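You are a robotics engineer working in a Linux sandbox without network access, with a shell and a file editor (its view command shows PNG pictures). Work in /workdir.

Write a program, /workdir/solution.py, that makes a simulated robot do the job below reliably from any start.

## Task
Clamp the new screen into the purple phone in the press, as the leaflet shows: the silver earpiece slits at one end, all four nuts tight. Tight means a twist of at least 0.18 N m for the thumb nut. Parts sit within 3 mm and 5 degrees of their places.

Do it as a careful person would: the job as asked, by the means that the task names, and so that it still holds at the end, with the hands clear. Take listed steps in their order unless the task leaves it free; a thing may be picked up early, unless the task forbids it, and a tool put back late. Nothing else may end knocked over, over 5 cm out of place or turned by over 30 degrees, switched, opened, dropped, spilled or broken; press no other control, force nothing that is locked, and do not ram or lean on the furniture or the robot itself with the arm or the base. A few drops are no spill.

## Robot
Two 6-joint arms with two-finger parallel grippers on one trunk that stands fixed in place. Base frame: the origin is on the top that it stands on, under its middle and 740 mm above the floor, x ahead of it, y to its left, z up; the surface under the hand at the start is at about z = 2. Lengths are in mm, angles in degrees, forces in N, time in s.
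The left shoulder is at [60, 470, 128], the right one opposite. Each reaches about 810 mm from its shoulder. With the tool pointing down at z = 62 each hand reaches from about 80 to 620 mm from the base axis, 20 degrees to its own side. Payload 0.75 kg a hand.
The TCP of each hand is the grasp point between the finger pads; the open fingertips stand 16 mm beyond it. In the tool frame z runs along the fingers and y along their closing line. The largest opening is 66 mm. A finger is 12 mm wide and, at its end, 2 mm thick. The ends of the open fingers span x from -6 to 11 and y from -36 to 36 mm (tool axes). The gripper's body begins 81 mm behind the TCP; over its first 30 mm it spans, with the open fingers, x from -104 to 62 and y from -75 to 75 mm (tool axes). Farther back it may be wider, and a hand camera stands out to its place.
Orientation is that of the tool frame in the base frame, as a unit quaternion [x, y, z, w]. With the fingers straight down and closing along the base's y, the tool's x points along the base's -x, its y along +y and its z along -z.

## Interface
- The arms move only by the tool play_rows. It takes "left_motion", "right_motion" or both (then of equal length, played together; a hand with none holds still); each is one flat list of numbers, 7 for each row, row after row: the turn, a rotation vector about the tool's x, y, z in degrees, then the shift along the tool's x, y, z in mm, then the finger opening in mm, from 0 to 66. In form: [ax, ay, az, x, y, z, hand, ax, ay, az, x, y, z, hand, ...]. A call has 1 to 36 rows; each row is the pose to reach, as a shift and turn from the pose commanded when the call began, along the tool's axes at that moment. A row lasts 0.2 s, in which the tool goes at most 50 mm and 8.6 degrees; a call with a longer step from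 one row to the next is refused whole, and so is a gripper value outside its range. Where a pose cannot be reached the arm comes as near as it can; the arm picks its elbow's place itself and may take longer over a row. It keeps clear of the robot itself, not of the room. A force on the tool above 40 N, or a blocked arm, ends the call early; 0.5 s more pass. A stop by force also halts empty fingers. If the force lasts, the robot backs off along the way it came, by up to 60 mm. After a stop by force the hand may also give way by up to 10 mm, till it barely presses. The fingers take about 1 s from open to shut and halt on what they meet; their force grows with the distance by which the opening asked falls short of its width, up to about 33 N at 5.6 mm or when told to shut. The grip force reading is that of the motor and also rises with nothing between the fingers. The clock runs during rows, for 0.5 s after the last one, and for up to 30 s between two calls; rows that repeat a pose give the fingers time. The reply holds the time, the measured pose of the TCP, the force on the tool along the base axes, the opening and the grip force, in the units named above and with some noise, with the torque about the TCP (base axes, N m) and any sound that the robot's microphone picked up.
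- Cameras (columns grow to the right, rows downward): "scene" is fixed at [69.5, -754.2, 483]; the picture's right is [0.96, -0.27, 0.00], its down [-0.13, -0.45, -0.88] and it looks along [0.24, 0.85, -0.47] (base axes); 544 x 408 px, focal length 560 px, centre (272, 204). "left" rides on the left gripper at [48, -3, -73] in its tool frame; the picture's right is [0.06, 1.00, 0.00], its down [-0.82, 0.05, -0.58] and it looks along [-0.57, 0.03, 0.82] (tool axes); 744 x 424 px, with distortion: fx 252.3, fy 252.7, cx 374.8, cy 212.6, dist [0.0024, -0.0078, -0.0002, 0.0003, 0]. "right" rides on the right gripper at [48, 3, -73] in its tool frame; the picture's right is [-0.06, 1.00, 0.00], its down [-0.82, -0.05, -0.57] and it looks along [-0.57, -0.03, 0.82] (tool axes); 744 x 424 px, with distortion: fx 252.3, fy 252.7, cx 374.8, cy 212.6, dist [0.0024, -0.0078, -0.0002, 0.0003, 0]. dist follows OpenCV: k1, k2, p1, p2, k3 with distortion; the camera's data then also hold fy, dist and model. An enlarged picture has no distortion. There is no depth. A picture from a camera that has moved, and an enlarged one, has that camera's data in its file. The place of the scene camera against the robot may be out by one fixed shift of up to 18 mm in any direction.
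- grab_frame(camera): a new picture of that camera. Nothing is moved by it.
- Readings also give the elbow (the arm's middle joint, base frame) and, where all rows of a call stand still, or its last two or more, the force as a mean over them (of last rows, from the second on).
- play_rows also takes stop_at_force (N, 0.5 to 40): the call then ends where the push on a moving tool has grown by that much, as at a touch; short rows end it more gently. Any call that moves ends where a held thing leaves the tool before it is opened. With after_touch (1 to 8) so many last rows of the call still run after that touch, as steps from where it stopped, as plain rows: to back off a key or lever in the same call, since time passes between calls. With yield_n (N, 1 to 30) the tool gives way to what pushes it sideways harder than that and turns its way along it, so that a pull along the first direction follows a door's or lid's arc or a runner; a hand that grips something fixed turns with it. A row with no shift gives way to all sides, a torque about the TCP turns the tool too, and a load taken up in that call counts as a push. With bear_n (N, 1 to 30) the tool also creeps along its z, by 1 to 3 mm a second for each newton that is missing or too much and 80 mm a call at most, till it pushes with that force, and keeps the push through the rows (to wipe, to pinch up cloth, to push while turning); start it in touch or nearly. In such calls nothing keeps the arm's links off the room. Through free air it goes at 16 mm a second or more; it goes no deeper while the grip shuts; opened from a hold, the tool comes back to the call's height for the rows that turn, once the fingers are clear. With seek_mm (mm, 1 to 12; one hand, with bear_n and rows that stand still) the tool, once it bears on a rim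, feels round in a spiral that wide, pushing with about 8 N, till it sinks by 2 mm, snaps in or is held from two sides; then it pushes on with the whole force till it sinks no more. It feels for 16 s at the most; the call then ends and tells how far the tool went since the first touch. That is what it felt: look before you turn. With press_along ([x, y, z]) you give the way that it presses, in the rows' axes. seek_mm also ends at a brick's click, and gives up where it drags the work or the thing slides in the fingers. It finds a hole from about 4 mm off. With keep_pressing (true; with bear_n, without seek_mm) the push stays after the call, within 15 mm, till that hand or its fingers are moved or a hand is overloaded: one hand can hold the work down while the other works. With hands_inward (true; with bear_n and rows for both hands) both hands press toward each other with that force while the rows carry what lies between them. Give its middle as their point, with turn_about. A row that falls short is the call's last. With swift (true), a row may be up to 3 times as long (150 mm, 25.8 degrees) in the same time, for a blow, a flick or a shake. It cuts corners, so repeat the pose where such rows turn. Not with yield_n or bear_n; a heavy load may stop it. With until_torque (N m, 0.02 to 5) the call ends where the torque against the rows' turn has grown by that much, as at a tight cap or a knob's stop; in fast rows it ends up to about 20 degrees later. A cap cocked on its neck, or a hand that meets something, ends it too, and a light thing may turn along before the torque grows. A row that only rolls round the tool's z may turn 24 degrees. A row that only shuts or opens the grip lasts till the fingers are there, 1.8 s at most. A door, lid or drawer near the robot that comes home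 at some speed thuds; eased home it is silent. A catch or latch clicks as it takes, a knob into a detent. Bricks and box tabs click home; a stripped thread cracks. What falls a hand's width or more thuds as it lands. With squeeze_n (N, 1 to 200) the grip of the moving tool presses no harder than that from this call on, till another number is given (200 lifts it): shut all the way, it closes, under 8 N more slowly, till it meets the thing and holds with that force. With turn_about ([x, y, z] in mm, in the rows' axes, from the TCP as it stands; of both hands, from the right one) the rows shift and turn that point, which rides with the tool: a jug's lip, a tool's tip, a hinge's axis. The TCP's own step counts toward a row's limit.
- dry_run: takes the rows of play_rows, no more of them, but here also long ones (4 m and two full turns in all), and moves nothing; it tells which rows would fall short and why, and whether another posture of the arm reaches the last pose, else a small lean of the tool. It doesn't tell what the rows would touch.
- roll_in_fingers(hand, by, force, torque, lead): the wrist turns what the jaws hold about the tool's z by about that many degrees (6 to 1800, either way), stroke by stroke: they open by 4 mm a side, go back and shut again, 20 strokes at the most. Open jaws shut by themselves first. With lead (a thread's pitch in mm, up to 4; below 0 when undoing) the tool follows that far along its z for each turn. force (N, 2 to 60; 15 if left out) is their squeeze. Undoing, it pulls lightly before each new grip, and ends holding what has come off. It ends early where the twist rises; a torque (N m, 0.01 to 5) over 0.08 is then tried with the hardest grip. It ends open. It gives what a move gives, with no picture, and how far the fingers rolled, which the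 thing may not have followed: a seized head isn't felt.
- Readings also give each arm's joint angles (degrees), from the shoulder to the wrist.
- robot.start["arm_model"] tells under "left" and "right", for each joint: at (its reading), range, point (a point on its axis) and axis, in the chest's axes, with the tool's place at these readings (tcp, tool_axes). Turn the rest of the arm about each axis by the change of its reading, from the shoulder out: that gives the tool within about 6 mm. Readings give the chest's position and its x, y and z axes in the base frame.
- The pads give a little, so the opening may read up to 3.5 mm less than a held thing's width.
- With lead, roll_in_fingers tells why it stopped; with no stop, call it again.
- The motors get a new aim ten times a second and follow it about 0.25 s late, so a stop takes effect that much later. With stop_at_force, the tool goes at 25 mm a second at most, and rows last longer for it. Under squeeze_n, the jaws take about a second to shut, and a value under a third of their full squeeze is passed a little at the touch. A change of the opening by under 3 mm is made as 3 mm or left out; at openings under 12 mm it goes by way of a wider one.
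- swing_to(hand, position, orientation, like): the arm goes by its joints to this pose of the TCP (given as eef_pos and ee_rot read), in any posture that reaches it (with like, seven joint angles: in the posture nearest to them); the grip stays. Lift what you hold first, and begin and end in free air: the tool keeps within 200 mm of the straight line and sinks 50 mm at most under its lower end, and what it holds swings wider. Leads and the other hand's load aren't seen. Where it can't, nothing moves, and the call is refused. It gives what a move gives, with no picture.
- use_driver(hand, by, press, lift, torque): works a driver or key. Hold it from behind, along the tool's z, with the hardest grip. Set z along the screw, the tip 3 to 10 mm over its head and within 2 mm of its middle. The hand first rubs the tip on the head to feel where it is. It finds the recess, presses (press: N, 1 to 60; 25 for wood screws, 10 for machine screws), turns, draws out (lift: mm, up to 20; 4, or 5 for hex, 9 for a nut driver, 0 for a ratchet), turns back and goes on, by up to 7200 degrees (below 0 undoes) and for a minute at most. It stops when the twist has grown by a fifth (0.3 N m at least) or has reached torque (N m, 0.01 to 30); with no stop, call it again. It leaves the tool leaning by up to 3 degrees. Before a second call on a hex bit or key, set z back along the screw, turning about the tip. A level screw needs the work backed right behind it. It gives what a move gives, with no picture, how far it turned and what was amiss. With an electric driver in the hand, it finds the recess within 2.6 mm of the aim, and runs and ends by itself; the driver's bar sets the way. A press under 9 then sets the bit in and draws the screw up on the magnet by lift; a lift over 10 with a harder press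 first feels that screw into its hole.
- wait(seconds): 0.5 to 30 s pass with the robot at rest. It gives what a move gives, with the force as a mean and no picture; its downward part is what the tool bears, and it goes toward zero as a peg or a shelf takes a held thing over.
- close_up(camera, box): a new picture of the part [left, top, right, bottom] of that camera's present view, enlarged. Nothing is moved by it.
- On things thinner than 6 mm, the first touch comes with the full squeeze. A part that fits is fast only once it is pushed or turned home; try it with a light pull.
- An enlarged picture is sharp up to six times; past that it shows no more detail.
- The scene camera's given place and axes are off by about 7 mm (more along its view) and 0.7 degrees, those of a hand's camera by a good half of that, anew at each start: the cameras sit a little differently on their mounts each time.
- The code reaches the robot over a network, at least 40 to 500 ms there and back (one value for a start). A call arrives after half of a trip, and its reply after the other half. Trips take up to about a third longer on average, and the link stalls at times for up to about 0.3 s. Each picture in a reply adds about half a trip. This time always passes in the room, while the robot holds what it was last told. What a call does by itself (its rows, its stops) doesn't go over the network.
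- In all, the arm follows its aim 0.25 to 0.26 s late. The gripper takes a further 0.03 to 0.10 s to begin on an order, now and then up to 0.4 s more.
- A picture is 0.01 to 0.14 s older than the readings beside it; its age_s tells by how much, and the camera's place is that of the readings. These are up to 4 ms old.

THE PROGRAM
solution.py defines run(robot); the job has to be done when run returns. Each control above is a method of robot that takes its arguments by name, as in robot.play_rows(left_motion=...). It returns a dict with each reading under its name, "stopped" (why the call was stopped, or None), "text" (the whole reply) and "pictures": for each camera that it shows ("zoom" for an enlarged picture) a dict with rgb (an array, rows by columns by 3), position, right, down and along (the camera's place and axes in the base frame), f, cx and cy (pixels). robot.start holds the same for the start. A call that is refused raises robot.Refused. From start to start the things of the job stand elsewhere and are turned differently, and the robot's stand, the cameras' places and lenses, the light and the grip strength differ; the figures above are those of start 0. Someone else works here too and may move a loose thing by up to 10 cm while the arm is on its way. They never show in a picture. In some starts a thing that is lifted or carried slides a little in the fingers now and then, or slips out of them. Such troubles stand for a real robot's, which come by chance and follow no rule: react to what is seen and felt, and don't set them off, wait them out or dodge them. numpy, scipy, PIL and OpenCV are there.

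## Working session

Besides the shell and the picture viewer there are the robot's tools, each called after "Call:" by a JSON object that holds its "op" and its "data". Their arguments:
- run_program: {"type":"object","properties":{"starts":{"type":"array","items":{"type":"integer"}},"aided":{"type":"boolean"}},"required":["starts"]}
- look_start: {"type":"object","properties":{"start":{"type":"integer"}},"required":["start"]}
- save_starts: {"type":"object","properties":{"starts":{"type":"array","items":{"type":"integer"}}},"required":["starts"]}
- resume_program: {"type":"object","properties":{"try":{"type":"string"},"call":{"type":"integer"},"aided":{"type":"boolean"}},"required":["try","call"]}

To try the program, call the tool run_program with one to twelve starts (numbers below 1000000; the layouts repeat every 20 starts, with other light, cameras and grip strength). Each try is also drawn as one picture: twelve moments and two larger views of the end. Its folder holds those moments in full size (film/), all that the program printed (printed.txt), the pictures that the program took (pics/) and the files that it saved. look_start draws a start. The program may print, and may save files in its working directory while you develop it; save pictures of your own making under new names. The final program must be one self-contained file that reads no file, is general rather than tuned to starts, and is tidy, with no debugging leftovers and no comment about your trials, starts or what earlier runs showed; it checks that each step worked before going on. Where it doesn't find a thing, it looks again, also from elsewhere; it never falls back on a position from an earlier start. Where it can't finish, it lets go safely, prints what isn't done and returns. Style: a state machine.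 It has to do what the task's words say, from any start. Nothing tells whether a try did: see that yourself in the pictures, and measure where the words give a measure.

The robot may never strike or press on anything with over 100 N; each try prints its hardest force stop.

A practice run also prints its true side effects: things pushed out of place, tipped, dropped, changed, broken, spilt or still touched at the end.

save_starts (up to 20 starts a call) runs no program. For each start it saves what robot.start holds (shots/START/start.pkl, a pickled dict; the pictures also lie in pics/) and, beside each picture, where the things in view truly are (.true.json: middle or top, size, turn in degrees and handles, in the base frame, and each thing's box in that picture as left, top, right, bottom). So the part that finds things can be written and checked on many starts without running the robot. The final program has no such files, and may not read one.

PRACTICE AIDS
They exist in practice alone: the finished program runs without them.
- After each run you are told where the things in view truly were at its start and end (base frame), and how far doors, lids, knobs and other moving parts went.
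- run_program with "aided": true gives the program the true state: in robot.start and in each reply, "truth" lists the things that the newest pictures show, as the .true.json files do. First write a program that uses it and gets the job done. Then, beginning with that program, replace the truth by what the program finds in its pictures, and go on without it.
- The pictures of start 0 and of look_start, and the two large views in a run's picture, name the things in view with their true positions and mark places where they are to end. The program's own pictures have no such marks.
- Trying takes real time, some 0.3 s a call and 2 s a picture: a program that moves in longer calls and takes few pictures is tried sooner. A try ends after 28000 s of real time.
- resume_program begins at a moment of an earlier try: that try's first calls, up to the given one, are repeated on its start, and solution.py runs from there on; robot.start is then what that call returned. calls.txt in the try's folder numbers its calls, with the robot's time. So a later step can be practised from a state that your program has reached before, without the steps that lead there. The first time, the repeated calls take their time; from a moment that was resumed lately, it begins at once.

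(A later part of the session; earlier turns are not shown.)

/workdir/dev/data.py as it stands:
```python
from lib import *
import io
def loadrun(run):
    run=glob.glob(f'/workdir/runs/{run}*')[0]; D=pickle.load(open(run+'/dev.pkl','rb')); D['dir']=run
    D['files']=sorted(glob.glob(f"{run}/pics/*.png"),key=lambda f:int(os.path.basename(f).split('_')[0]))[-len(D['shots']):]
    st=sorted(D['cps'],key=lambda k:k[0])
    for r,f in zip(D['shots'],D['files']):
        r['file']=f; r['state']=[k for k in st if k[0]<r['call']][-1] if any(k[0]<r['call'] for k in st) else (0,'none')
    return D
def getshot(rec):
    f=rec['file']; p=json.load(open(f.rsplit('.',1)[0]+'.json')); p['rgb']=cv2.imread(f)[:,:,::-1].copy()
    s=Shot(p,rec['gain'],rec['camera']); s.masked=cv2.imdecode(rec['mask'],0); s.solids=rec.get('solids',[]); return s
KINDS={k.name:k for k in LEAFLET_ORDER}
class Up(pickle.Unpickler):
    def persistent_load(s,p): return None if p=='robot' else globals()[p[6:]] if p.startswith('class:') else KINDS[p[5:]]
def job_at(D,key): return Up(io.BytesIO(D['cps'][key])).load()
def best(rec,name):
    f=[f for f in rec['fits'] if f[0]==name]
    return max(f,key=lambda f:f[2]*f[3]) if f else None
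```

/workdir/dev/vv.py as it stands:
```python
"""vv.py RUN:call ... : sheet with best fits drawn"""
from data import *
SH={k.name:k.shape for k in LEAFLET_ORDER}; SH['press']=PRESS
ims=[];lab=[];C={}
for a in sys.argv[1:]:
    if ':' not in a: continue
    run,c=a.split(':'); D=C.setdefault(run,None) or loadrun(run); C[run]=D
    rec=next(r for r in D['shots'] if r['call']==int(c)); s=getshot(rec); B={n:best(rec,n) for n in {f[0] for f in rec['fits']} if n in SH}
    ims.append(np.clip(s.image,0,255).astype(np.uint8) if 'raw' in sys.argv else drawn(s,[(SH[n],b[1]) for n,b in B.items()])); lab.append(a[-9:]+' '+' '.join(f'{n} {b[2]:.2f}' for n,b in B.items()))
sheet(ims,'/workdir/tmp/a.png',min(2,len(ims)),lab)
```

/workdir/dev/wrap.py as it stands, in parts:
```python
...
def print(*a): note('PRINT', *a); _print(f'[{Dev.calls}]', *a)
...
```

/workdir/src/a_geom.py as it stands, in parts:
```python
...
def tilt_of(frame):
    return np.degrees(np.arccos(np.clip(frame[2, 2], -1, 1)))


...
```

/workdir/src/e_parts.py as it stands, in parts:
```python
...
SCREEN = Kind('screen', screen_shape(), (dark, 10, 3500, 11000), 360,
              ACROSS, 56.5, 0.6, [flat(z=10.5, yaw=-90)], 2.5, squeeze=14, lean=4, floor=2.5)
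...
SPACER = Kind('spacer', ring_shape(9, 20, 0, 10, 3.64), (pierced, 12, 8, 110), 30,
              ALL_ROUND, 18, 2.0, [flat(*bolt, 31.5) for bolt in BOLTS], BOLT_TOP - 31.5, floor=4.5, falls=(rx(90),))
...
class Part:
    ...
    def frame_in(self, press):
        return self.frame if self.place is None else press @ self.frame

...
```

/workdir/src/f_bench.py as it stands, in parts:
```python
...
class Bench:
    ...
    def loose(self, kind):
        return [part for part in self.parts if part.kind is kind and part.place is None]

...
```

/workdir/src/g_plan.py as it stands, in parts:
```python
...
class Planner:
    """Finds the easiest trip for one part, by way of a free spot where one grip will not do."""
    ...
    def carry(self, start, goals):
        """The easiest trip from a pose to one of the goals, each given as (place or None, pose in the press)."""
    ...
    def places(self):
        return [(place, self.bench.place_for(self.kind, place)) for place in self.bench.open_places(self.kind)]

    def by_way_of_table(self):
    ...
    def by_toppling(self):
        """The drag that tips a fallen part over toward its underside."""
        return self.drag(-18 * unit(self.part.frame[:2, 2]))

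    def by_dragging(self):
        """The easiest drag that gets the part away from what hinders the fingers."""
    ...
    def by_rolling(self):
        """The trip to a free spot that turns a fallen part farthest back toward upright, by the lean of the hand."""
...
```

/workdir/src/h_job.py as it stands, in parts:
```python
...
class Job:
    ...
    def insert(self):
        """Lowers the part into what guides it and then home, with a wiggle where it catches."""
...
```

Call:
{"op": "run_program", "data": {"starts": [61,62,63,64,65,66,67,68,69,70,71,72]}}

```text
start 61: the program ran to its end; ended at 1729 s after 1075 calls; force stops 0; side effects: none; picture: runs/042_start61/film.png
truly, at the start (base frame, mm): corner stop middle [401.0, 170.0, 8.0], turned 142.0 degrees; corner stop middle [116.0, 225.0, 8.0], turned 64.0 degrees; corner stop middle [231.0, 228.0, 8.0], turned -11.0 degrees; corner stop middle [172.0, 273.0, 8.0], turned -92.0 degrees; base pad middle [320.0, 102.0, 12.0], turned -90.0 degrees; glued phone body middle [309.0, 258.0, 6.0], turned -96.0 degrees; new screen middle [315.0, -41.0, 10.0], turned -90.0 degrees; top pad middle [283.0, -244.0, 6.0], turned -82.0 degrees; pressure plate middle [157.0, -213.0, 20.0], turned 105.0 degrees; nylon spacer middle [401.0, 6.0, 7.0], turned 16.0 degrees; nylon spacer middle [171.0, 226.0, 7.0], turned -106.0 degrees; nylon spacer middle [215.0, 178.0, 7.0], turned 154.0 degrees; nylon spacer middle [373.0, 241.0, 7.0], turned 36.0 degrees; thumb nut middle [399.0, 79.0, 9.0], turned -95.0 degrees; thumb nut middle [257.0, -142.0, 9.0], turned -86.0 degrees; thumb nut middle [393.0, -66.0, 9.0], turned -103.0 degrees
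truly, at the end (base frame, mm): corner stop middle [168.0, -34.0, 24.0], turned 180.0 degrees; corner stop middle [168.0, 95.0, 24.0], turned 90.0 degrees; corner stop middle [231.0, 94.0, 24.0], turned 0.0 degrees; corner stop middle [231.0, -34.0, 24.0], turned -90.0 degrees; base pad middle [200.0, 30.0, 20.0], turned -90.0 degrees; glued phone body middle [200.0, 30.0, 27.0], turned -90.0 degrees; new screen middle [200.0, 30.0, 30.0], turned -90.0 degrees; top pad middle [200.0, 31.0, 35.0], turned -90.0 degrees; pressure plate middle [199.0, 31.0, 57.0], turned 90.0 degrees; nylon spacer middle [246.0, -2.0, 54.0], turned -59.0 degrees; nylon spacer middle [154.0, -2.0, 54.0], turned -120.0 degrees; nylon spacer middle [154.0, 62.0, 54.0], turned 28.0 degrees; thumb nut middle [246.0, 62.0, 66.0], turned -122.0 degrees; thumb nut middle [246.0, -2.0, 66.0], turned -31.0 degrees; thumb nut middle [154.0, -2.0, 66.0], turned -179.0 degrees; thumb nut middle [154.0, 62.0, 66.0], turned 112.0 degrees
[160] Setback in insert: the corner stop does not go in
[409] Setback in insert: the spacer does not go in
[1075] Done: the screen is clamped and all four nuts are tight.
calls 1075 sim 1729 real 4801 cpu 43

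start 62: the program ran to its end; ended at 1757 s after 1016 calls; force stops 0; side effects: none; picture: runs/042_start62/film.png
truly, at the start (base frame, mm): corner stop middle [234.0, 175.0, 8.0], turned -46.0 degrees; corner stop middle [178.0, 213.0, 8.0], turned 15.0 degrees; corner stop middle [291.0, 187.0, 8.0], turned -31.0 degrees; corner stop middle [226.0, 279.0, 8.0], turned -154.0 degrees; base pad middle [370.0, 102.0, 12.0], turned -90.0 degrees; glued phone body middle [355.0, 252.0, 6.0], turned -90.0 degrees; new screen middle [370.0, -42.0, 10.0], turned -90.0 degrees; top pad middle [370.0, -185.0, 6.0], turned -90.0 degrees; pressure plate middle [226.0, -248.0, 20.0], turned 41.0 degrees; nylon spacer middle [275.0, 294.0, 7.0], turned -141.0 degrees; nylon spacer middle [428.0, 158.0, 7.0], turned 115.0 degrees; nylon spacer middle [440.0, 224.0, 7.0], turned -173.0 degrees; nylon spacer middle [415.0, 338.0, 7.0], turned -163.0 degrees; thumb nut middle [439.0, 37.0, 9.0], turned 131.0 degrees; thumb nut middle [449.0, -29.0, 9.0], turned -35.0 degrees; thumb nut middle [409.0, -285.0, 8.0], turned -84.0 degrees
truly, at the end (base frame, mm): corner stop middle [278.0, -38.0, 24.0], turned -91.0 degrees; corner stop middle [219.0, 92.0, 24.0], turned 88.0 degrees; corner stop middle [281.0, 91.0, 24.0], turned -2.0 degrees; corner stop middle [215.0, -36.0, 24.0], turned 179.0 degrees; base pad middle [249.0, 27.0, 20.0], turned -92.0 degrees; glued phone body middle [248.0, 27.0, 27.0], turned -92.0 degrees; new screen middle [248.0, 27.0, 30.0], turned -92.0 degrees; top pad middle [248.0, 28.0, 35.0], turned -91.0 degrees; pressure plate middle [248.0, 28.0, 57.0], turned 88.0 degrees; nylon spacer middle [204.0, 61.0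, 54.0], turned 141.0 degrees; nylon spacer middle [294.0, -5.0, 54.0], turned 95.0 degrees; nylon spacer middle [295.0, 59.0, 54.0], turned 120.0 degrees; thumb nut middle [295.0, 58.0, 66.0], turned 94.0 degrees; thumb nut middle [203.0, 61.0, 66.0], turned 83.0 degrees; thumb nut middle [294.0, -6.0, 66.0], turned -68.0 degrees; thumb nut middle [202.0, -3.0, 66.0], turned -88.0 degrees
[107] Looking for the corner stop again.
[331] Setback in insert: the pressure plate does not go in
[500] Setback in insert: the thumb nut does not go in
[516] Setback in insert: the thumb nut does not go in
[1016] Done: the screen is clamped and all four nuts are tight.
calls 1016 sim 1757 real 4717 cpu 45

start 63: the program ran to its end; ended at 442 s after 274 calls; force stops 0; side effects: none; picture: runs/042_start63/film.png
truly, at the start (base frame, mm): corner stop middle [328.0, 293.0, 8.0], turned 89.0 degrees; corner stop middle [190.0, 284.0, 8.0], turned -52.0 degrees; corner stop middle [229.0, 447.0, 7.0], turned 94.0 degrees; corner stop middle [206.0, 363.0, 8.0], turned 140.0 degrees; base pad middle [370.0, 202.0, 12.0], turned -90.0 degrees; glued phone body middle [428.0, 436.0, 6.0], turned 100.0 degrees; new screen middle [374.0, 51.0, 10.0], turned -89.0 degrees; top pad middle [430.0, -185.0, 6.0], turned 143.0 degrees; pressure plate middle [241.0, -147.0, 20.0], turned -13.0 degrees; nylon spacer middle [254.0, 392.0, 7.0], turned 173.0 degrees; nylon spacer middle [431.0, 205.0, 7.0], turned 163.0 degrees; nylon spacer middle [260.0, 322.0, 7.0], turned -76.0 degrees; nylon spacer middle [286.0, 263.0, 7.0], turned 3.0 degrees; thumb nut middle [461.0, 86.0, 9.0], turned -92.0 degrees; thumb nut middle [324.0, -42.0, 9.0], turned -87.0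 degrees; thumb nut middle [454.0, -17.0, 9.0], turned -84.0 degrees
truly, at the end (base frame, mm): corner stop middle [281.0, 195.0, 24.0], turned 0.0 degrees; corner stop middle [219.0, 65.0, 24.0], turned -180.0 degrees; corner stop middle [281.0, 65.0, 24.0], turned -90.0 degrees; corner stop middle [219.0, 194.0, 24.0], turned 90.0 degrees; base pad middle [250.0, 130.0, 21.0], turned -90.0 degrees; glued phone body middle [250.0, 129.0, 27.0], turned -90.0 degrees; new screen middle [325.0, 84.0, 15.0], turned -90.0 degrees; top pad middle [430.0, -185.0, 6.0], turned 143.0 degrees; pressure plate middle [241.0, -147.0, 20.0], turned -13.0 degrees; nylon spacer middle [254.0, 392.0, 7.0], turned 173.0 degrees; nylon spacer middle [431.0, 205.0, 7.0], turned 163.0 degrees; nylon spacer middle [260.0, 322.0, 7.0], turned -76.0 degrees; nylon spacer middle [286.0, 263.0, 7.0], turned 3.0 degrees; thumb nut middle [461.0, 86.0, 9.0], turned -92.0 degrees; thumb nut middle [324.0, -42.0, 9.0], turned -87.0 degrees; thumb nut middle [454.0, -17.0, 9.0], turned -84.0 degrees
[211] Looking for the phone again.
[261] Setback in bring: the left arm was stopped: stopped in row 8 (left hand): the held thing left the tool; the commanded pose is now the measured one
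[265] Looking for the screen again.
[274] Not done: 1 x screen to place, 1 x top pad to place, 1 x pressure plate to place, 4 x spacer to place, 4 x thumb nut to place, 4 x thumb nut to tighten.
calls 274 sim 442 real 706 cpu 44

start 64: the program ran to its end; ended at 1652 s after 1071 calls; force stops 0; side effects: none; picture: runs/042_start64/film.png
truly, at the start (base frame, mm): corner stop middle [170.0, -82.0, 8.0], turned 51.0 degrees; corner stop middle [154.0, 323.0, 8.0], turned 61.0 degrees; corner stop middle [177.0, 265.0, 8.0], turned 50.0 degrees; corner stop middle [212.0, 365.0, 8.0], turned 105.0 degrees; base pad middle [317.0, 158.0, 12.0], turned -86.0 degrees; glued phone body middle [317.0, 334.0, 6.0], turned -75.0 degrees; new screen middle [320.0, 8.0, 10.0], turned -90.0 degrees; top pad middle [423.0, -210.0, 6.0], turned 156.0 degrees; pressure plate middle [175.0, -199.0, 20.0], turned 105.0 degrees; nylon spacer middle [108.0, 236.0, 6.0], turned 44.0 degrees; nylon spacer middle [407.0, 365.0, 7.0], turned 160.0 degrees; nylon spacer middle [386.0, 164.0, 7.0], turned 23.0 degrees; nylon spacer middle [410.0, 212.0, 7.0], turned -157.0 degrees; thumb nut middle [401.0, 43.0, 9.0], turned -63.0 degrees; thumb nut middle [342.0, -91.0, 9.0], turned -99.0 degrees; thumb nut middle [379.0, -43.0, 9.0], turned -79.0 degrees
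truly, at the end (base frame, mm): corner stop middle [167.0, 15.0, 24.0], turned 179.0 degrees; corner stop middle [230.0, 14.0, 24.0], turned -93.0 degrees; corner stop middle [232.0, 142.0, 24.0], turned 3.0 degrees; corner stop middle [169.0, 144.0, 24.0], turned 89.0 degrees; glued phone body middle [201.0, 78.0, 27.0], turned -91.0 degrees; new screen middle [201.0, 79.0, 30.0], turned -91.0 degrees; top pad middle [199.0, 78.0, 35.0], turned -91.0 degrees; pressure plate middle [199.0, 79.0, 57.0], turned 90.0 degrees; nylon spacer middle [246.0, 110.0, 54.0], turned 17.0 degrees; nylon spacer middle [245.0, 47.0, 54.0], turned -88.0 degrees; nylon spacer middle [153.0, 47.0, 54.0], turned 34.0 degrees; thumb nut middle [246.0, 110.0, 66.0], turned -123.0 degrees; thumb nut middle [245.0, 46.0, 66.0], turned -130.0 degrees; thumb nut middle [153.0, 47.0, 66.0], turned -128.0 degrees; thumb nut middle [154.0, 111.0, 66.0], turned 64.0 degrees; lens cloth middle [306.0, -571.0, 20.0], its own corners [[214.0, -540.0, 6.0], [228.0, -619.0, 13.0], [384.0, -572.0, 3.0], [337.0, -466.0, 3.0]], 27% lying open
[208] Looking for the phone again.
[449] Setback in insert: the thumb nut does not go in
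[491] Setback in insert: the thumb nut does not go in
[1071] Done: the screen is clamped and all four nuts are tight.
calls 1071 sim 1652 real 5164 cpu 48

start 65: the program ran to its end; ended at 1818 s after 975 calls; force stops 0; side effects: none; picture: runs/042_start65/film.png
truly, at the start (base frame, mm): corner stop middle [209.0, 170.0, 8.0], turned 90.0 degrees; corner stop middle [436.0, 254.0, 8.0], turned 171.0 degrees; corner stop middle [186.0, 282.0, 8.0], turned 50.0 degrees; corner stop middle [250.0, 249.0, 8.0], turned 22.0 degrees; base pad middle [370.0, 102.0, 12.0], turned -90.0 degrees; glued phone body middle [355.0, 252.0, 6.0], turned -90.0 degrees; new screen middle [370.0, -45.0, 10.0], turned -88.0 degrees; top pad middle [434.0, -250.0, 6.0], turned 163.0 degrees; pressure plate middle [218.0, -238.0, 20.0], turned 170.0 degrees; nylon spacer middle [262.0, 346.0, 6.0], turned 166.0 degrees; nylon spacer middle [258.0, 192.0, 7.0], turned 24.0 degrees; nylon spacer middle [156.0, 136.0, 6.0], turned 141.0 degrees; nylon spacer middle [434.0, 179.0, 7.0], turned -29.0 degrees; thumb nut middle [440.0, 106.0, 9.0], turned -98.0 degrees; thumb nut middle [334.0, -170.0, 9.0], turned -55.0 degrees; thumb nut middle [439.0, -116.0, 9.0], turned 86.0 degrees
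truly, at the end (base frame, mm): corner stop middle [219.0, 94.0, 24.0], turned 91.0 degrees; corner stop middle [219.0, -34.0, 24.0], turned 180.0 degrees; corner stop middle [281.0, -34.0, 24.0], turned -92.0 degrees; corner stop middle [281.0, 94.0, 24.0], turned -1.0 degrees; base pad middle [251.0, 31.0, 20.0], turned -90.0 degrees; glued phone body middle [250.0, 30.0, 27.0], turned -90.0 degrees; new screen middle [250.0, 30.0, 30.0], turned -90.0 degrees; top pad middle [250.0, 30.0, 35.0], turned -90.0 degrees; pressure plate middle [250.0, 30.0, 57.0], turned 90.0 degrees; nylon spacer middle [295.0, -2.0, 54.0], turned -6.0 degrees; nylon spacer middle [205.0, -2.0, 54.0], turned 100.0 degrees; nylon spacer middle [296.0, 62.0, 54.0], turned -53.0 degrees; thumb nut middle [296.0, 62.0, 66.0], turned -119.0 degrees; thumb nut middle [204.0, -2.0, 66.0], turned -65.0 degrees; thumb nut middle [296.0, -2.0, 66.0], turned 76.0 degrees; thumb nut middle [204.0, 62.0, 66.0], turned 171.0 degrees
[975] Done: the screen is clamped and all four nuts are tight.
calls 975 sim 1818 real 4754 cpu 39

start 66: the program ran to its end; ended at 1554 s after 1018 calls; force stops 0; side effects: none; picture: runs/042_start66/film.png
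truly, at the start (base frame, mm): corner stop middle [248.0, 238.0, 8.0], turned 2.0 degrees; corner stop middle [247.0, 337.0, 8.0], turned 14.0 degrees; corner stop middle [196.0, 401.0, 7.0], turned -159.0 degrees; corner stop middle [163.0, 350.0, 8.0], turned 7.0 degrees; base pad middle [367.0, 162.0, 12.0], turned -95.0 degrees; glued phone body middle [316.0, 319.0, 6.0], turned 84.0 degrees; new screen middle [370.0, -2.0, 10.0], turned -93.0 degrees; top pad middle [398.0, -155.0, 6.0], turned 89.0 degrees; pressure plate middle [182.0, -110.0, 20.0], turned 171.0 degrees; nylon spacer middle [176.0, 253.0, 7.0], turned 145.0 degrees; nylon spacer middle [388.0, 263.0, 7.0], turned -65.0 degrees; nylon spacer middle [158.0, 4.0, 6.0], turned -118.0 degrees; nylon spacer middle [441.0, 251.0, 7.0], turned -101.0 degrees; thumb nut middle [448.0, 127.0, 9.0], turned -76.0 degrees; thumb nut middle [454.0, 0.0, 9.0], turned -165.0 degrees; thumb nut middle [322.0, -135.0, 9.0], turned -80.0 degrees
truly, at the end (base frame, mm): corner stop middle [281.0, 145.0, 24.0], turned 0.0 degrees; corner stop middle [219.0, 145.0, 24.0], turned 91.0 degrees; corner stop middle [219.0, 15.0, 24.0], turned -180.0 degrees; corner stop middle [281.0, 16.0, 24.0], turned -90.0 degrees; base pad middle [250.0, 81.0, 20.0], turned -90.0 degrees; glued phone body middle [251.0, 80.0, 27.0], turned -90.0 degrees; new screen middle [250.0, 80.0, 30.0], turned -90.0 degrees; top pad middle [251.0, 80.0, 35.0], turned -90.0 degrees; pressure plate middle [249.0, 81.0, 57.0], turned -90.0 degrees; nylon spacer middle [204.0, 111.0, 54.0], turned 121.0 degrees; nylon spacer middle [296.0, 49.0, 54.0], turned 116.0 degrees; nylon spacer middle [204.0, 49.0, 54.0], turned -81.0 degrees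; nylon spacer middle [296.0, 113.0, 54.0], turned -142.0 degrees; thumb nut middle [296.0, 112.0, 66.0], turned -32.0 degrees; thumb nut middle [204.0, 112.0, 66.0], turned 143.0 degrees; thumb nut middle [204.0, 48.0, 66.0], turned -116.0 degrees
[310] Looking for the top pad again.
[1018] Done: the screen is clamped and all four nuts are tight.
calls 1018 sim 1554 real 4137 cpu 44

start 67: the program ran to its end; ended at 1584 s after 1014 calls; force stops 0; side effects: none; picture: runs/042_start67/film.png
truly, at the start (base frame, mm): corner stop middle [116.0, 352.0, 8.0], turned 15.0 degrees; corner stop middle [248.0, 297.0, 8.0], turned -16.0 degrees; corner stop middle [125.0, 262.0, 8.0], turned 76.0 degrees; corner stop middle [357.0, 353.0, 8.0], turned -81.0 degrees; base pad middle [320.0, 202.0, 12.0], turned -90.0 degrees; glued phone body middle [266.0, 432.0, 6.0], turned -172.0 degrees; new screen middle [320.0, 58.0, 10.0], turned -90.0 degrees; top pad middle [416.0, -182.0, 6.0], turned 162.0 degrees; pressure plate middle [135.0, -100.0, 20.0], turned -18.0 degrees; nylon spacer middle [345.0, 307.0, 7.0], turned 3.0 degrees; nylon spacer middle [397.0, 400.0, 7.0], turned -21.0 degrees; nylon spacer middle [342.0, -109.0, 7.0], turned 100.0 degrees; nylon spacer middle [182.0, 328.0, 7.0], turned -16.0 degrees; thumb nut middle [390.0, 140.0, 9.0], turned -166.0 degrees; thumb nut middle [381.0, 85.0, 9.0], turned -21.0 degrees; thumb nut middle [405.0, -10.0, 9.0], turned -24.0 degrees
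truly, at the end (base frame, mm): corner stop middle [231.0, 66.0, 24.0], turned -90.0 degrees; corner stop middle [232.0, 194.0, 24.0], turned 0.0 degrees; corner stop middle [169.0, 194.0, 24.0], turned 90.0 degrees; corner stop middle [168.0, 66.0, 24.0], turned 180.0 degrees; base pad middle [200.0, 130.0, 20.0], turned -90.0 degrees; glued phone body middle [200.0, 130.0, 27.0], turned -90.0 degrees; new screen middle [200.0, 129.0, 30.0], turned -90.0 degrees; top pad middle [202.0, 129.0, 35.0], turned -90.0 degrees; pressure plate middle [200.0, 130.0, 57.0], turned -89.0 degrees; nylon spacer middle [246.0, 98.0, 54.0], turned -141.0 degrees; nylon spacer middle [154.0, 98.0, 54.0], turned 145.0 degrees; nylon spacer middle [246.0, 163.0, 54.0], turned -96.0 degrees; thumb nut middle [246.0, 98.0, 66.0], turned 142.0 degrees; thumb nut middle [154.0, 162.0, 66.0], turned -60.0 degrees; thumb nut middle [246.0, 162.0, 66.0], turned 22.0 degrees; thumb nut middle [154.0, 98.0, 66.0], turned 59.0 degrees
[424] Setback in grasp: the left arm was stopped: stopped in row 6 (left hand): the held thing left the tool; the commanded pose is now the measured one
[428] Looking for the thumb nut again.
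[453] Setback in insert: the thumb nut does not go in
[518] The thumb nut does not sit well.
[554] Setback in bring: the left arm was stopped: stopped in row 8 (left hand): the held thing left the tool; the commanded pose is now the measured one
[558] Looking for the thumb nut again.
[1014] Done: the screen is clamped and all four nuts are tight.
calls 1014 sim 1584 real 4111 cpu 51

start 68: the program ran to its end; ended at 1642 s after 989 calls; force stops 0; side effects: none; picture: runs/042_start68/film.png
truly, at the start (base frame, mm): corner stop middle [479.0, 280.0, 7.0], turned -125.0 degrees; corner stop middle [162.0, 220.0, 8.0], turned -52.0 degrees; corner stop middle [290.0, 317.0, 8.0], turned -19.0 degrees; corner stop middle [257.0, 201.0, 8.0], turned 148.0 degrees; base pad middle [370.0, 102.0, 12.0], turned -90.0 degrees; glued phone body middle [380.0, 273.0, 6.0], turned -104.0 degrees; new screen middle [370.0, -42.0, 10.0], turned -90.0 degrees; top pad middle [352.0, -225.0, 6.0], turned 88.0 degrees; pressure plate middle [228.0, -243.0, 20.0], turned 76.0 degrees; nylon spacer middle [162.0, 328.0, 7.0], turned 122.0 degrees; nylon spacer middle [309.0, 164.0, 7.0], turned 114.0 degrees; nylon spacer middle [155.0, 112.0, 6.0], turned -159.0 degrees; nylon spacer middle [435.0, 147.0, 7.0], turned 100.0 degrees; thumb nut middle [454.0, 83.0, 9.0], turned 126.0 degrees; thumb nut middle [452.0, -37.0, 9.0], turned -79.0 degrees; thumb nut middle [458.0, -96.0, 9.0], turned -80.0 degrees
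truly, at the end (base frame, mm): corner stop middle [281.0, -34.0, 24.0], turned -90.0 degrees; corner stop middle [281.0, 94.0, 24.0], turned 0.0 degrees; corner stop middle [219.0, -35.0, 24.0], turned 179.0 degrees; corner stop middle [219.0, 95.0, 24.0], turned 90.0 degrees; base pad middle [250.0, 29.0, 20.0], turned -90.0 degrees; glued phone body middle [250.0, 29.0, 27.0], turned -90.0 degrees; new screen middle [251.0, 29.0, 30.0], turned -90.0 degrees; top pad middle [250.0, 30.0, 35.0], turned 90.0 degrees; pressure plate middle [249.0, 29.0, 57.0], turned 90.0 degrees; nylon spacer middle [296.0, -2.0, 54.0], turned -7.0 degrees; nylon spacer middle [204.0, -2.0, 54.0], turned -148.0 degrees; thumb nut middle [296.0, 62.0, 66.0], turned 100.0 degrees; thumb nut middle [204.0, -2.0, 66.0], turned 145.0 degrees; thumb nut middle [204.0, 62.0, 66.0], turned 42.0 degrees; thumb nut middle [296.0, -2.0, 66.0], turned -112.0 degrees; mist bottle middle [300.0, -365.0, 50.0], turned -90.0 degrees
[332] Setback in insert: the pressure plate does not go in
[989] Done: the screen is clamped and all four nuts are tight.
calls 989 sim 1642 real 4427 cpu 42

start 69: the program ran to its end; ended at 1631 s after 976 calls; force stops 0; side effects: none; picture: runs/042_start69/film.png
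truly, at the start (base frame, mm): corner stop middle [229.0, 214.0, 8.0], turned -9.0 degrees; corner stop middle [169.0, 230.0, 8.0], turned -170.0 degrees; corner stop middle [380.0, 309.0, 8.0], turned -59.0 degrees; corner stop middle [265.0, 278.0, 8.0], turned -111.0 degrees; base pad middle [370.0, 102.0, 12.0], turned -90.0 degrees; glued phone body middle [391.0, 220.0, 6.0], turned 1.0 degrees; new screen middle [369.0, -42.0, 10.0], turned -89.0 degrees; top pad middle [380.0, -205.0, 6.0], turned -94.0 degrees; pressure plate middle [155.0, -197.0, 19.0], turned -15.0 degrees; nylon spacer middle [323.0, 295.0, 7.0], turned 53.0 degrees; nylon spacer middle [169.0, 304.0, 7.0], turned -55.0 degrees; nylon spacer middle [432.0, 102.0, 7.0], turned -118.0 degrees; nylon spacer middle [428.0, 140.0, 7.0], turned 8.0 degrees; thumb nut middle [436.0, 16.0, 9.0], turned -97.0 degrees; thumb nut middle [427.0, -42.0, 9.0], turned -93.0 degrees; thumb nut middle [437.0, -93.0, 9.0], turned -95.0 degrees
truly, at the end (base frame, mm): corner stop middle [281.0, 95.0, 24.0], turned 0.0 degrees; corner stop middle [219.0, 95.0, 24.0], turned 90.0 degrees; corner stop middle [219.0, -35.0, 24.0], turned -180.0 degrees; corner stop middle [281.0, -34.0, 24.0], turned -90.0 degrees; base pad middle [250.0, 30.0, 20.0], turned -90.0 degrees; glued phone body middle [250.0, 30.0, 27.0], turned -90.0 degrees; new screen middle [250.0, 30.0, 30.0], turned -90.0 degrees; top pad middle [251.0, 31.0, 35.0], turned -90.0 degrees; pressure plate middle [250.0, 30.0, 57.0], turned 90.0 degrees; nylon spacer middle [296.0, 63.0, 54.0], turned -45.0 degrees; nylon spacer middle [296.0, -2.0, 54.0], turned 125.0 degrees; nylon spacer middle [204.0, -1.0, 54.0], turned 114.0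 degrees; thumb nut middle [296.0, 62.0, 66.0], turned 23.0 degrees; thumb nut middle [204.0, 62.0, 66.0], turned -2.0 degrees; thumb nut middle [296.0, -2.0, 66.0], turned -84.0 degrees; thumb nut middle [204.0, -2.0, 66.0], turned -164.0 degrees
[216] Looking for the phone again.
[976] Done: the screen is clamped and all four nuts are tight.
calls 976 sim 1630 real 4203 cpu 58

start 70: the program ran to its end; ended at 1612 s after 959 calls; force stops 0; side effects: none; picture: runs/042_start70/film.png
truly, at the start (base frame, mm): corner stop middle [154.0, -61.0, 8.0], turned 108.0 degrees; corner stop middle [399.0, 195.0, 8.0], turned 37.0 degrees; corner stop middle [267.0, 267.0, 8.0], turned -147.0 degrees; base pad middle [324.0, 154.0, 12.0], turned -88.0 degrees; glued phone body middle [292.0, 376.0, 6.0], turned -79.0 degrees; new screen middle [320.0, 8.0, 10.0], turned -90.0 degrees; top pad middle [312.0, -191.0, 6.0], turned -97.0 degrees; pressure plate middle [136.0, -198.0, 20.0], turned -56.0 degrees; nylon spacer middle [389.0, 303.0, 7.0], turned 145.0 degrees; nylon spacer middle [380.0, 352.0, 7.0], turned 163.0 degrees; nylon spacer middle [200.0, 325.0, 7.0], turned 149.0 degrees; nylon spacer middle [382.0, -214.0, 7.0], turned -136.0 degrees; thumb nut middle [388.0, 78.0, 9.0], turned -156.0 degrees; thumb nut middle [411.0, -4.0, 9.0], turned -90.0 degrees; thumb nut middle [382.0, -62.0, 9.0], turned -45.0 degrees; thumb nut middle [408.0, -123.0, 9.0], turned -42.0 degrees
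truly, at the end (base frame, mm): corner stop middle [169.0, 15.0, 24.0], turned 179.0 degrees; corner stop middle [232.0, 144.0, 24.0], turned 0.0 degrees; corner stop middle [231.0, 15.0, 24.0], turned -90.0 degrees; corner stop middle [169.0, 144.0, 24.0], turned 90.0 degrees; base pad middle [200.0, 80.0, 20.0], turned -90.0 degrees; glued phone body middle [201.0, 79.0, 27.0], turned -90.0 degrees; new screen middle [200.0, 80.0, 30.0], turned -90.0 degrees; top pad middle [199.0, 79.0, 35.0], turned -90.0 degrees; pressure plate middle [200.0, 79.0, 57.0], turned -90.0 degrees; nylon spacer middle [245.0, 48.0, 54.0], turned 26.0 degrees; nylon spacer middle [155.0, 112.0, 54.0], turned 98.0 degrees; nylon spacer middle [247.0, 111.0, 54.0], turned 82.0 degrees; nylon spacer middle [154.0, 48.0, 54.0], turned -120.0 degrees; thumb nut middle [154.0, 112.0, 66.0], turned -81.0 degrees; thumb nut middle [246.0, 112.0, 66.0], turned -82.0 degrees; thumb nut middle [154.0, 48.0, 66.0], turned -110.0 degrees
[305] Setback in insert: the pressure plate does not go in
[959] Done: the screen is clamped and all four nuts are tight.
calls 959 sim 1612 real 4581 cpu 41

start 71: the program ran to its end; ended at 1582 s after 983 calls; force stops 0; side effects: none; picture: runs/042_start71/film.png
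truly, at the start (base frame, mm): corner stop middle [402.0, 309.0, 8.0], turned -169.0 degrees; corner stop middle [257.0, 386.0, 8.0], turned 45.0 degrees; corner stop middle [159.0, 318.0, 7.0], turned 82.0 degrees; corner stop middle [249.0, 278.0, 8.0], turned -134.0 degrees; base pad middle [370.0, 202.0, 12.0], turned -90.0 degrees; glued phone body middle [354.0, 429.0, 6.0], turned -91.0 degrees; new screen middle [370.0, 58.0, 10.0], turned -90.0 degrees; top pad middle [426.0, -186.0, 6.0], turned -179.0 degrees; pressure plate middle [214.0, -131.0, 20.0], turned 171.0 degrees; nylon spacer middle [316.0, 295.0, 7.0], turned 115.0 degrees; nylon spacer middle [267.0, -35.0, 7.0], turned 55.0 degrees; nylon spacer middle [424.0, 427.0, 7.0], turned -105.0 degrees; nylon spacer middle [430.0, 213.0, 7.0], turned 44.0 degrees; thumb nut middle [435.0, 96.0, 9.0], turned -90.0 degrees; thumb nut middle [447.0, 35.0, 9.0], turned -86.0 degrees; thumb nut middle [390.0, -40.0, 9.0], turned -74.0 degrees
truly, at the end (base frame, mm): corner stop middle [219.0, 195.0, 24.0], turned 90.0 degrees; corner stop middle [281.0, 195.0, 24.0], turned 0.0 degrees; corner stop middle [281.0, 66.0, 24.0], turned -90.0 degrees; corner stop middle [218.0, 66.0, 24.0], turned -178.0 degrees; base pad middle [250.0, 130.0, 20.0], turned -90.0 degrees; glued phone body middle [249.0, 130.0, 27.0], turned -91.0 degrees; new screen middle [249.0, 130.0, 30.0], turned -91.0 degrees; top pad middle [250.0, 131.0, 35.0], turned 90.0 degrees; pressure plate middle [251.0, 130.0, 57.0], turned -90.0 degrees; nylon spacer middle [296.0, 162.0, 54.0], turned 24.0 degrees; nylon spacer middle [295.0, 98.0, 54.0], turned -70.0 degrees; nylon spacer middle [204.0, 99.0, 54.0], turned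 -83.0 degrees; nylon spacer middle [204.0, 162.0, 54.0], turned -29.0 degrees; thumb nut middle [296.0, 162.0, 66.0], turned -117.0 degrees; thumb nut middle [296.0, 98.0, 66.0], turned -37.0 degrees; thumb nut middle [204.0, 162.0, 66.0], turned -65.0 degrees
[233] Setback in bring: the left arm was stopped: stopped in row 5 (left hand): the held thing left the tool; the commanded pose is now the measured one
[237] Looking for the screen again.
[539] The thumb nut does not sit well.
[983] Done: the screen is clamped and all four nuts are tight.
calls 983 sim 1582 real 4270 cpu 61

start 72: the program ran to its end; ended at 1589 s after 1010 calls; force stops 0; side effects: none; picture: runs/042_start72/film.png
truly, at the start (base frame, mm): corner stop middle [123.0, 315.0, 8.0], turned 109.0 degrees; corner stop middle [130.0, 179.0, 8.0], turned 83.0 degrees; corner stop middle [379.0, 231.0, 8.0], turned -35.0 degrees; corner stop middle [181.0, 242.0, 8.0], turned 168.0 degrees; base pad middle [322.0, 107.0, 12.0], turned -91.0 degrees; glued phone body middle [305.0, 252.0, 6.0], turned -90.0 degrees; new screen middle [320.0, -42.0, 10.0], turned -90.0 degrees; top pad middle [239.0, -188.0, 6.0], turned -99.0 degrees; pressure plate middle [121.0, -229.0, 20.0], turned 4.0 degrees; nylon spacer middle [431.0, 308.0, 6.0], turned 88.0 degrees; nylon spacer middle [198.0, 168.0, 7.0], turned -73.0 degrees; nylon spacer middle [179.0, 303.0, 7.0], turned -153.0 degrees; nylon spacer middle [381.0, 139.0, 7.0], turned 2.0 degrees; thumb nut middle [400.0, 6.0, 9.0], turned -100.0 degrees; thumb nut middle [379.0, -61.0, 9.0], turned -98.0 degrees; thumb nut middle [393.0, -125.0, 9.0], turned -104.0 degrees
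truly, at the end (base frame, mm): corner stop middle [169.0, -34.0, 24.0], turned 180.0 degrees; corner stop middle [169.0, 94.0, 24.0], turned 90.0 degrees; corner stop middle [231.0, 94.0, 24.0], turned 0.0 degrees; corner stop middle [231.0, -35.0, 24.0], turned -90.0 degrees; base pad middle [201.0, 30.0, 20.0], turned -90.0 degrees; glued phone body middle [201.0, 29.0, 27.0], turned -90.0 degrees; new screen middle [201.0, 30.0, 30.0], turned -90.0 degrees; top pad middle [200.0, 30.0, 35.0], turned -90.0 degrees; pressure plate middle [200.0, 29.0, 57.0], turned 90.0 degrees; nylon spacer middle [155.0, -2.0, 54.0], turned 51.0 degrees; nylon spacer middle [245.0, -2.0, 54.0], turned 129.0 degrees; thumb nut middle [154.0, 62.0, 66.0], turned -3.0 degrees; thumb nut middle [246.0, -2.0, 66.0], turned -115.0 degrees; thumb nut middle [154.0, -2.0, 66.0], turned 88.0 degrees; thumb nut middle [246.0, 62.0, 66.0], turned 115.0 degrees; dust brush middle [350.0, -418.0, 7.0], turned 0.0 degrees
[1010] Done: the screen is clamped and all four nuts are tight.
calls 1010 sim 1588 real 4298 cpu 45
```

```bash
cd /workdir/runs/042_start63; awk -F'[][ ]' '$2>=238' notes.txt | grep -v "locate .* q0\.[0-5]" | cut -c1-190 | head -70
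```

```text
[239 382]   hover 2 miss [-0.03 -0.07 -0.08  0.62 -0.52 -0.22] trim [ 0.01 -0.17  0.1  -0.06 -0.16 -0.11] F [-0.4, -1.4, 2.0]
[240 382]   locate phone q0.96 n195 [248.65 129.77  30.87] gap [-0.01  0.06  0.02  0.01 -0.02 -0.02] tilt 0.2
[241 382]   press q0.96 n81 [-0.14  0.09  0.01  0.29 -0.17 -0.1 ] sd [0.06 0.07 0.08]
[243 385]   hover 2 miss [-0.   -0.11 -0.06 -0.33  0.26  0.99] trim [-0.02 -0.08  0.    0.03  0.09 -0.28] F [0.1, -1.0, 1.7]
[243 385] STATE insert
[244 387]   sink z 29.0 miss [ 0.11 -0.1   0.01  0.02  0.   -0.  ] F [1.2, -0.7, 2.4] w 59.2
[245 388]   sink z 26.5 miss [-0.06 -0.21  0.03  0.12 -0.46  1.6 ] F [0.0, 1.2, 8.1] w 59.2
[245 388]   MIS insert phone [0.48 0.1  0.21 0.03] [ 0.14 -0.46  0.1 ]
[245 388] STATE release
[246 389]   fingers (68,) {} w 66.0 grip 0.0
[246 389] STATE inspect
[247 392]   move l 7 to [248.2 128.   76.6] dq [ 0.1 -4.4 -4.3  0.3  8.7 -0.5] miss [ 0.15  0.01  0.36  0.45  0.51 -0.42] F [1.9, -2.0, -0.4] w 66.0
[248 393]   move l 2 to [249.2 142.   75.5] dq [ 1.2 -2.1  3.1 -0.1 -0.9  1.3] miss [ 0.08 -0.05  0.05  0.97 -0.95 -0.1 ] F [3.5, -4.8, 0.2] w 66.0
[249 393]   locate phone q0.90 n214 [248.63 129.64  22.88] gap [ 0.02 -0.14  0.    0.94 -0.81 -0.02] tilt 0.1
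[250 393]   press q0.98 n125 [-0.01  0.09 -0.   -0.11  0.31 -0.11] sd [0.07 0.11 0.13]
[250 393]   MIS inspect phone [ 0.91 -0.01  0.18  0.08] [ 0.44 -0.8  -0.01]
[250 393] STATE choose
[250 393] STATE approach screen left place 0 cost 2.4 lean 0 shift None at [3. 0.]
[251 397]   move l 15 to [374.   46.6  47.9] dq [  5.1  31.4 -43.8   2.8  15.4   3.6] miss [-0.21 -0.08 -0.22  0.58 -1.35  2.91] F [3.0, -4.4, 1.2] w 66.0
[252 397]   locate screen q0.93 n112 [371.93  50.29   8.63] gap [ 0.01  0.26  0.12 -1.43 -0.66  1.59] tilt 0.2
[253 399]   move l 2 to [372.8  47.4  22.9] dq [-0.2  1.3  3.   0.1 -4.1 -0.5] miss [-0.17 -0.3   0.04  0.89  0.13  2.35] F [1.2, -1.1, 0.6] w 66.0
[254 399]   locate screen q0.97 n116 [371.84  50.35   8.83] gap [-0.15 -0.09 -0.01 -0.09  0.06  0.2 ] tilt 0.3
[255 401]   hover 1 miss [-0.05  0.03  0.01 -0.71 -0.33  0.41] trim [ 0.02 -0.02  0.05  0.04  0.02 -0.2 ] F [-2.1, 3.3, 1.4]
[255 401] STATE grasp
[256 402]   sink z 9.8 miss [-0.13 -0.03  0.01 -0.7  -0.34  1.26] F [0.5, -1.8, 3.5] w 66.0
[257 402]   sink z 8.3 miss [-0.13 -0.03  0.02 -0.6  -0.64  2.26] F [1.4, -1.5, 3.6] w 66.0
[258 403]   sink z 7.2 miss [-0.13 -0.03  0.02 -0.5  -0.54  2.23] F [1.2, -0.9, 2.5] w 66.0
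[259 404]   fingers (0,) {'squeeze_n': 14} w 56.0 grip 11.9
[260 406]   move l 4 to [372.   47.5  26.7] dq [ 0.  -1.3 -1.6  0.   2.9  0. ] miss [ 0.22  0.04  0.07  0.21  0.29 -2.69] F [5.3, -4.7, -1.4] w 56.0
[260 406] STATE bring
[261 409] ODD play_rows {'stopped': 'stopped in row 8 (left hand): the held thing left the tool; the commanded pose is now the measured one', 'stopped in row 8 (left hand)': 'the held thing 
[261 409] PRINT Setback in bring: the left arm was stopped: stopped in row 8 (left hand): the held thing left the tool; the commanded pose is now the measured one
[261 409] STATE recover
[262 410]   fingers (0,) {} w 3.6 grip 0.0
[263 412]   fingers (68.5,) {} w 66.0 grip 0.1
[265 414]   move l 4 to [287.4  94.5  97.4] dq [ 0.  -1.1 -2.3  0.   3.4  0. ] miss [ 0.43  0.26  0.19 -0.7   1.66 -0.8 ] F [-2.1, 4.7, -2.1] w 66.0
[265 414] STATE seek
[265 414] PRINT Looking for the screen again.
[266 417]   move l 9 to [266.5 130.2 226.7] dq [  0.4 -10.7 -10.4  -0.2  20.8 -30.9] miss [ 0.24  0.14  0.23 -0.58 -0.23 -3.26] F [-0.6, -0.4, -2.2] w 14.0
[268 419]   move l 5 to [305.6 125.2 230.3] dq [ 4.2  5.9 -8.7 -0.   2.6  0.3] miss [-0.02  0.08 -0.07 -1.88  1.75  0.26] F [-4.4, 5.8, -5.1] w 14.0
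[270 424]   move l 19 to [298.7  69.1 231.7] dq [ -5.   10.5 -15.9  -0.1   5.1 -95.1] miss [-0.14  0.08 -0.27  0.49  1.44  1.7 ] F [0.1, 1.8, 0.2] w 14.0
[271 424]   locate screen q0.71 n52 [323.29  77.64   1.21] gap [ -7.71   8.51 -88.42  -8.23 -12.31  -1.79] tilt 10.4
[271 424]   locate screen q0.87 n96 [322.38  84.2   13.85] gap [-17.79  16.63 -88.67  -7.3   -8.09   0.85] tilt 22.0
[271 424]   locate screen q0.64 n84 [324.42  84.26   6.95] gap [-12.57  15.21 -88.67  -7.26  -7.33   3.95] tilt 17.8
[271 424]   locate screen q0.82 n112 [322.86  84.45  13.46] gap [-16.24  15.53 -88.94  -6.57  -5.43   0.46] tilt 20.3
[272 424]   locate thumb nut q1.00 n113 [400.65 -48.74   2.65] gap [ 0.21 -0.35 -0.66  2.54  0.12 -0.35] tilt 0.4
[272 424]   locate thumb nut q0.63 n71 [409.72 -54.49   9.99] gap [  -2.7     2.74 -121.35   11.61  -17.76   -1.88] tilt 56.9
[272 424]   locate thumb nut q0.67 n95 [400.61 -48.85  20.47] gap [-0.2  -0.5  89.35  2.49  0.01  3.47] tilt 179.5
[272 424]   locate thumb nut q1.00 n113 [400.37 -48.56   3.23] gap [ 0.3  -0.22 -0.63  6.76 -2.54 -9.77] tilt 0.4
[272 424]   locate thumb nut q0.62 n70 [408.4  -53.68  13.53] gap [  -1.7     1.27 -121.52   14.79  -19.78   -8.34] tilt 58.4
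[272 424]   locate thumb nut q0.67 n94 [400.37 -48.69  21.04] gap [  0.36  -0.18 -60.64   6.77  -2.68  -5.96] tilt 179.6
[273 424]   locate spacer q0.60 n24 [248.79  69.71  16.93] gap [ -0.89  -5.57 179.66  -1.51 -12.54   5.04] tilt 86.4
[273 424]   locate spacer q0.80 n35 [253.29  70.92  37.4 ] gap [  0.04  -9.77 179.62   2.31  -9.08   5.51] tilt 83.8
[273 424]   locate spacer q0.84 n37 [246.7   80.53  41.52] gap [ 6.58 -0.05 -0.24 -4.62  1.66 -0.37] tilt 96.6
[273 424]   locate spacer q0.84 n37 [247.    80.02  45.45] gap [ 6.43  0.6  -0.12 -4.66  2.27 -6.44] tilt 96.4
[273 424] STATE choose
[273 424] STATE finish
[274 442]   move l 19 to [362.2 468.9 238.7] dq [ 59.4 -34.1  43.8   0.4  -9.   94.8] miss [ 0.04 -0.04  0.02  2.19 -1.11  0.7 ] F [3.2, -1.1, 1.2] w 14.0
[274 442] PRINT Not done: 1 x screen to place, 1 x top pad to place, 1 x pressure plate to place, 4 x spacer to place, 4 x thumb nut to place, 4 x thumb nut to tighten.
```

View /workdir/runs/042_start63/film.png

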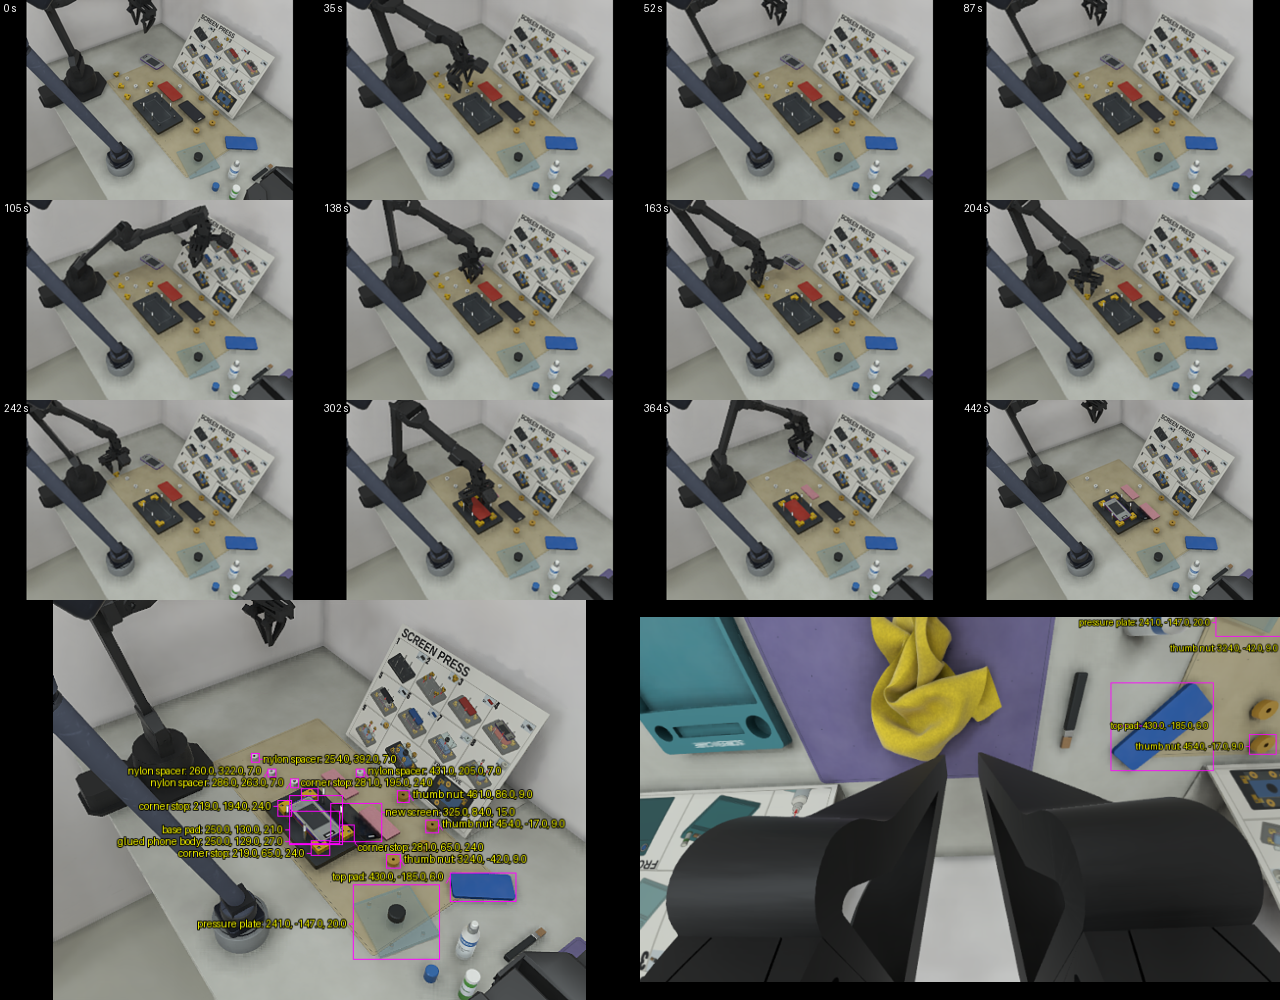

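```bash
cd /workdir/dev; cat > /tmp/t.py <<'E'
import sys,time; sys.path.insert(0,'/workdir/dev')
from data import *
D=loadrun('042_start63')
key=[k for k in sorted(D['cps']) if k[1]=='choose'][-1]
j=job_at(D,key); b=j.bench
for p in b.parts: print(p.kind.name,p.place,p.frame_in(b.press)[:3,3].round(),round(tilt_of(p.frame)))
s=b.loose(SCREEN)[0]
for rm in (0,1):
    if rm: b.parts=[p for p in b.parts if not (p.kind is SPACER and p.fallen)]
    P=Planner(b,s)
    print('direct',P.carry(s.stance,P.places()).cost,'table',P.by_way_of_table().cost,'drag',P.by_dragging().cost,'roll',P.by_rolling().cost,'topple',P.by_toppling().cost)
E
python3 /tmp/t.py; awk -F'[][ ]' '$2<=100' ../runs/042_start63/notes.txt | grep "locate \(spacer\|thumb\)\|STATE" | cut -c1-130 | head -60; python3 vv.py 042_start63:267 042_start63:269 042_start63:271 042_start63:273
```

```text
corner stop 2 [210.  59.  18.] 0
corner stop 1 [211. 201.  18.] 0
corner stop 3 [285.  59.  18.] 0
spacer None [255. 392.   5.] 1
base pad 0 [248. 130.  18.] 0
corner stop 0 [286. 201.  18.] 0
spacer None [431. 206.   3.] 0
spacer None [287. 265.   3.] 0
thumb nut None [322. -40.   3.] 0
pressure plate None [ 239. -149.    0.] 1
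thumb nut None [452. -18.   4.] 0
thumb nut None [460.  84.   4.] 0
top pad None [ 428. -185.    1.] 2
phone 0 [249. 130.  23.] 0
screen None [323.  84.  15.] 23
thumb nut None [401. -49.   3.] 0
spacer None [247.  81.  42.] 97
direct inf table inf drag inf roll 5.885599154396449 topple inf
direct inf table inf drag inf roll 5.885599154396449 topple inf
[0 0] STATE prepare
[8 11] STATE measure_arms
[41 79] STATE survey
[45 89]   locate thumb nut q0.22 n25 [190.4  285.69   4.93] gap [-3.31  3.85  6.8  -1.26 -2.81  1.93] tilt 5.1
[46 89]   locate thumb nut q0.32 n25 [327.58 301.51   3.28] gap [  1.97  -2.4  -10.99   0.    -2.56   0.28] tilt 3.1
[47 89]   locate thumb nut q0.26 n28 [204.52 367.21   4.03] gap [  1.56   1.17 -10.97   1.59   2.14   1.03] tilt 1.9
[48 89]   locate thumb nut q0.27 n30 [228.5  446.98  -0.87] gap [ 2.92  1.03 10.74  3.34 -1.96 -3.87] tilt 3.1
[49 89]   locate spacer q0.99 n83 [254.56 392.12   4.56] gap [-0.41 -0.51  0.66  1.08  0.22  1.56] tilt 0.7
[50 89]   locate spacer q0.29 n25 [398.07 484.77   3.66] gap [  0.17  -0.08  -5.12 -12.12   1.9    0.66] tilt 0.2
[56 94]   locate thumb nut q0.31 n34 [329.76 301.59  -1.2 ] gap [-0.79  7.45 -6.12  2.61  3.07 -4.2 ] tilt 7.5
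[57 94]   locate spacer q0.91 n78 [430.64 206.39   3.39] gap [-0.15 -0.3  -5.75 -0.05  0.54  0.39] tilt 0.3
[58 94]   locate spacer q0.99 n83 [286.57 265.07   3.22] gap [-0.24 -0.14 -5.5   0.02  0.31  0.22] tilt 0.3
[62 99]   locate thumb nut q0.95 n112 [322.39 -40.49   2.62] gap [ -0.01  -0.1  -12.12  -0.48  -5.32  -0.38] tilt 0.1
[63 99]   locate spacer q0.27 n23 [225.59 -90.68   2.17] gap [ 5.02  2.84  4.81  7.    2.47 -0.83] tilt 5.8
[67 104]   locate thumb nut q0.97 n58 [400.93 -49.78   4.43] gap [-0.24 -0.43 -0.68  5.58 -5.86  1.43] tilt 0.5
[68 104]   locate thumb nut q0.99 n85 [452.07 -17.67   4.03] gap [-0.28 -0.14 -9.87  0.79 -2.86  1.03] tilt 0.3
[69 104]   locate thumb nut q0.99 n112 [459.73  84.39   3.67] gap [-0.18 -0.29 12.93  1.91 -0.52  0.67] tilt 0.3
[74 113]   locate thumb nut q0.99 n81 [400.27 -49.74   2.96] gap [ 0.19 -0.16 -0.62  4.14  4.63 -0.04] tilt 0.2
[79 125] STATE choose
[79 125] STATE approach corner stop left place 0 cost 1.0 lean 0 shift None at [-6.5 -3. ]
[84 134] STATE grasp
[87 138] STATE bring
[88 143] STATE align
[95 148] STATE insert
[97 151] STATE release
[98 152] STATE inspect
```

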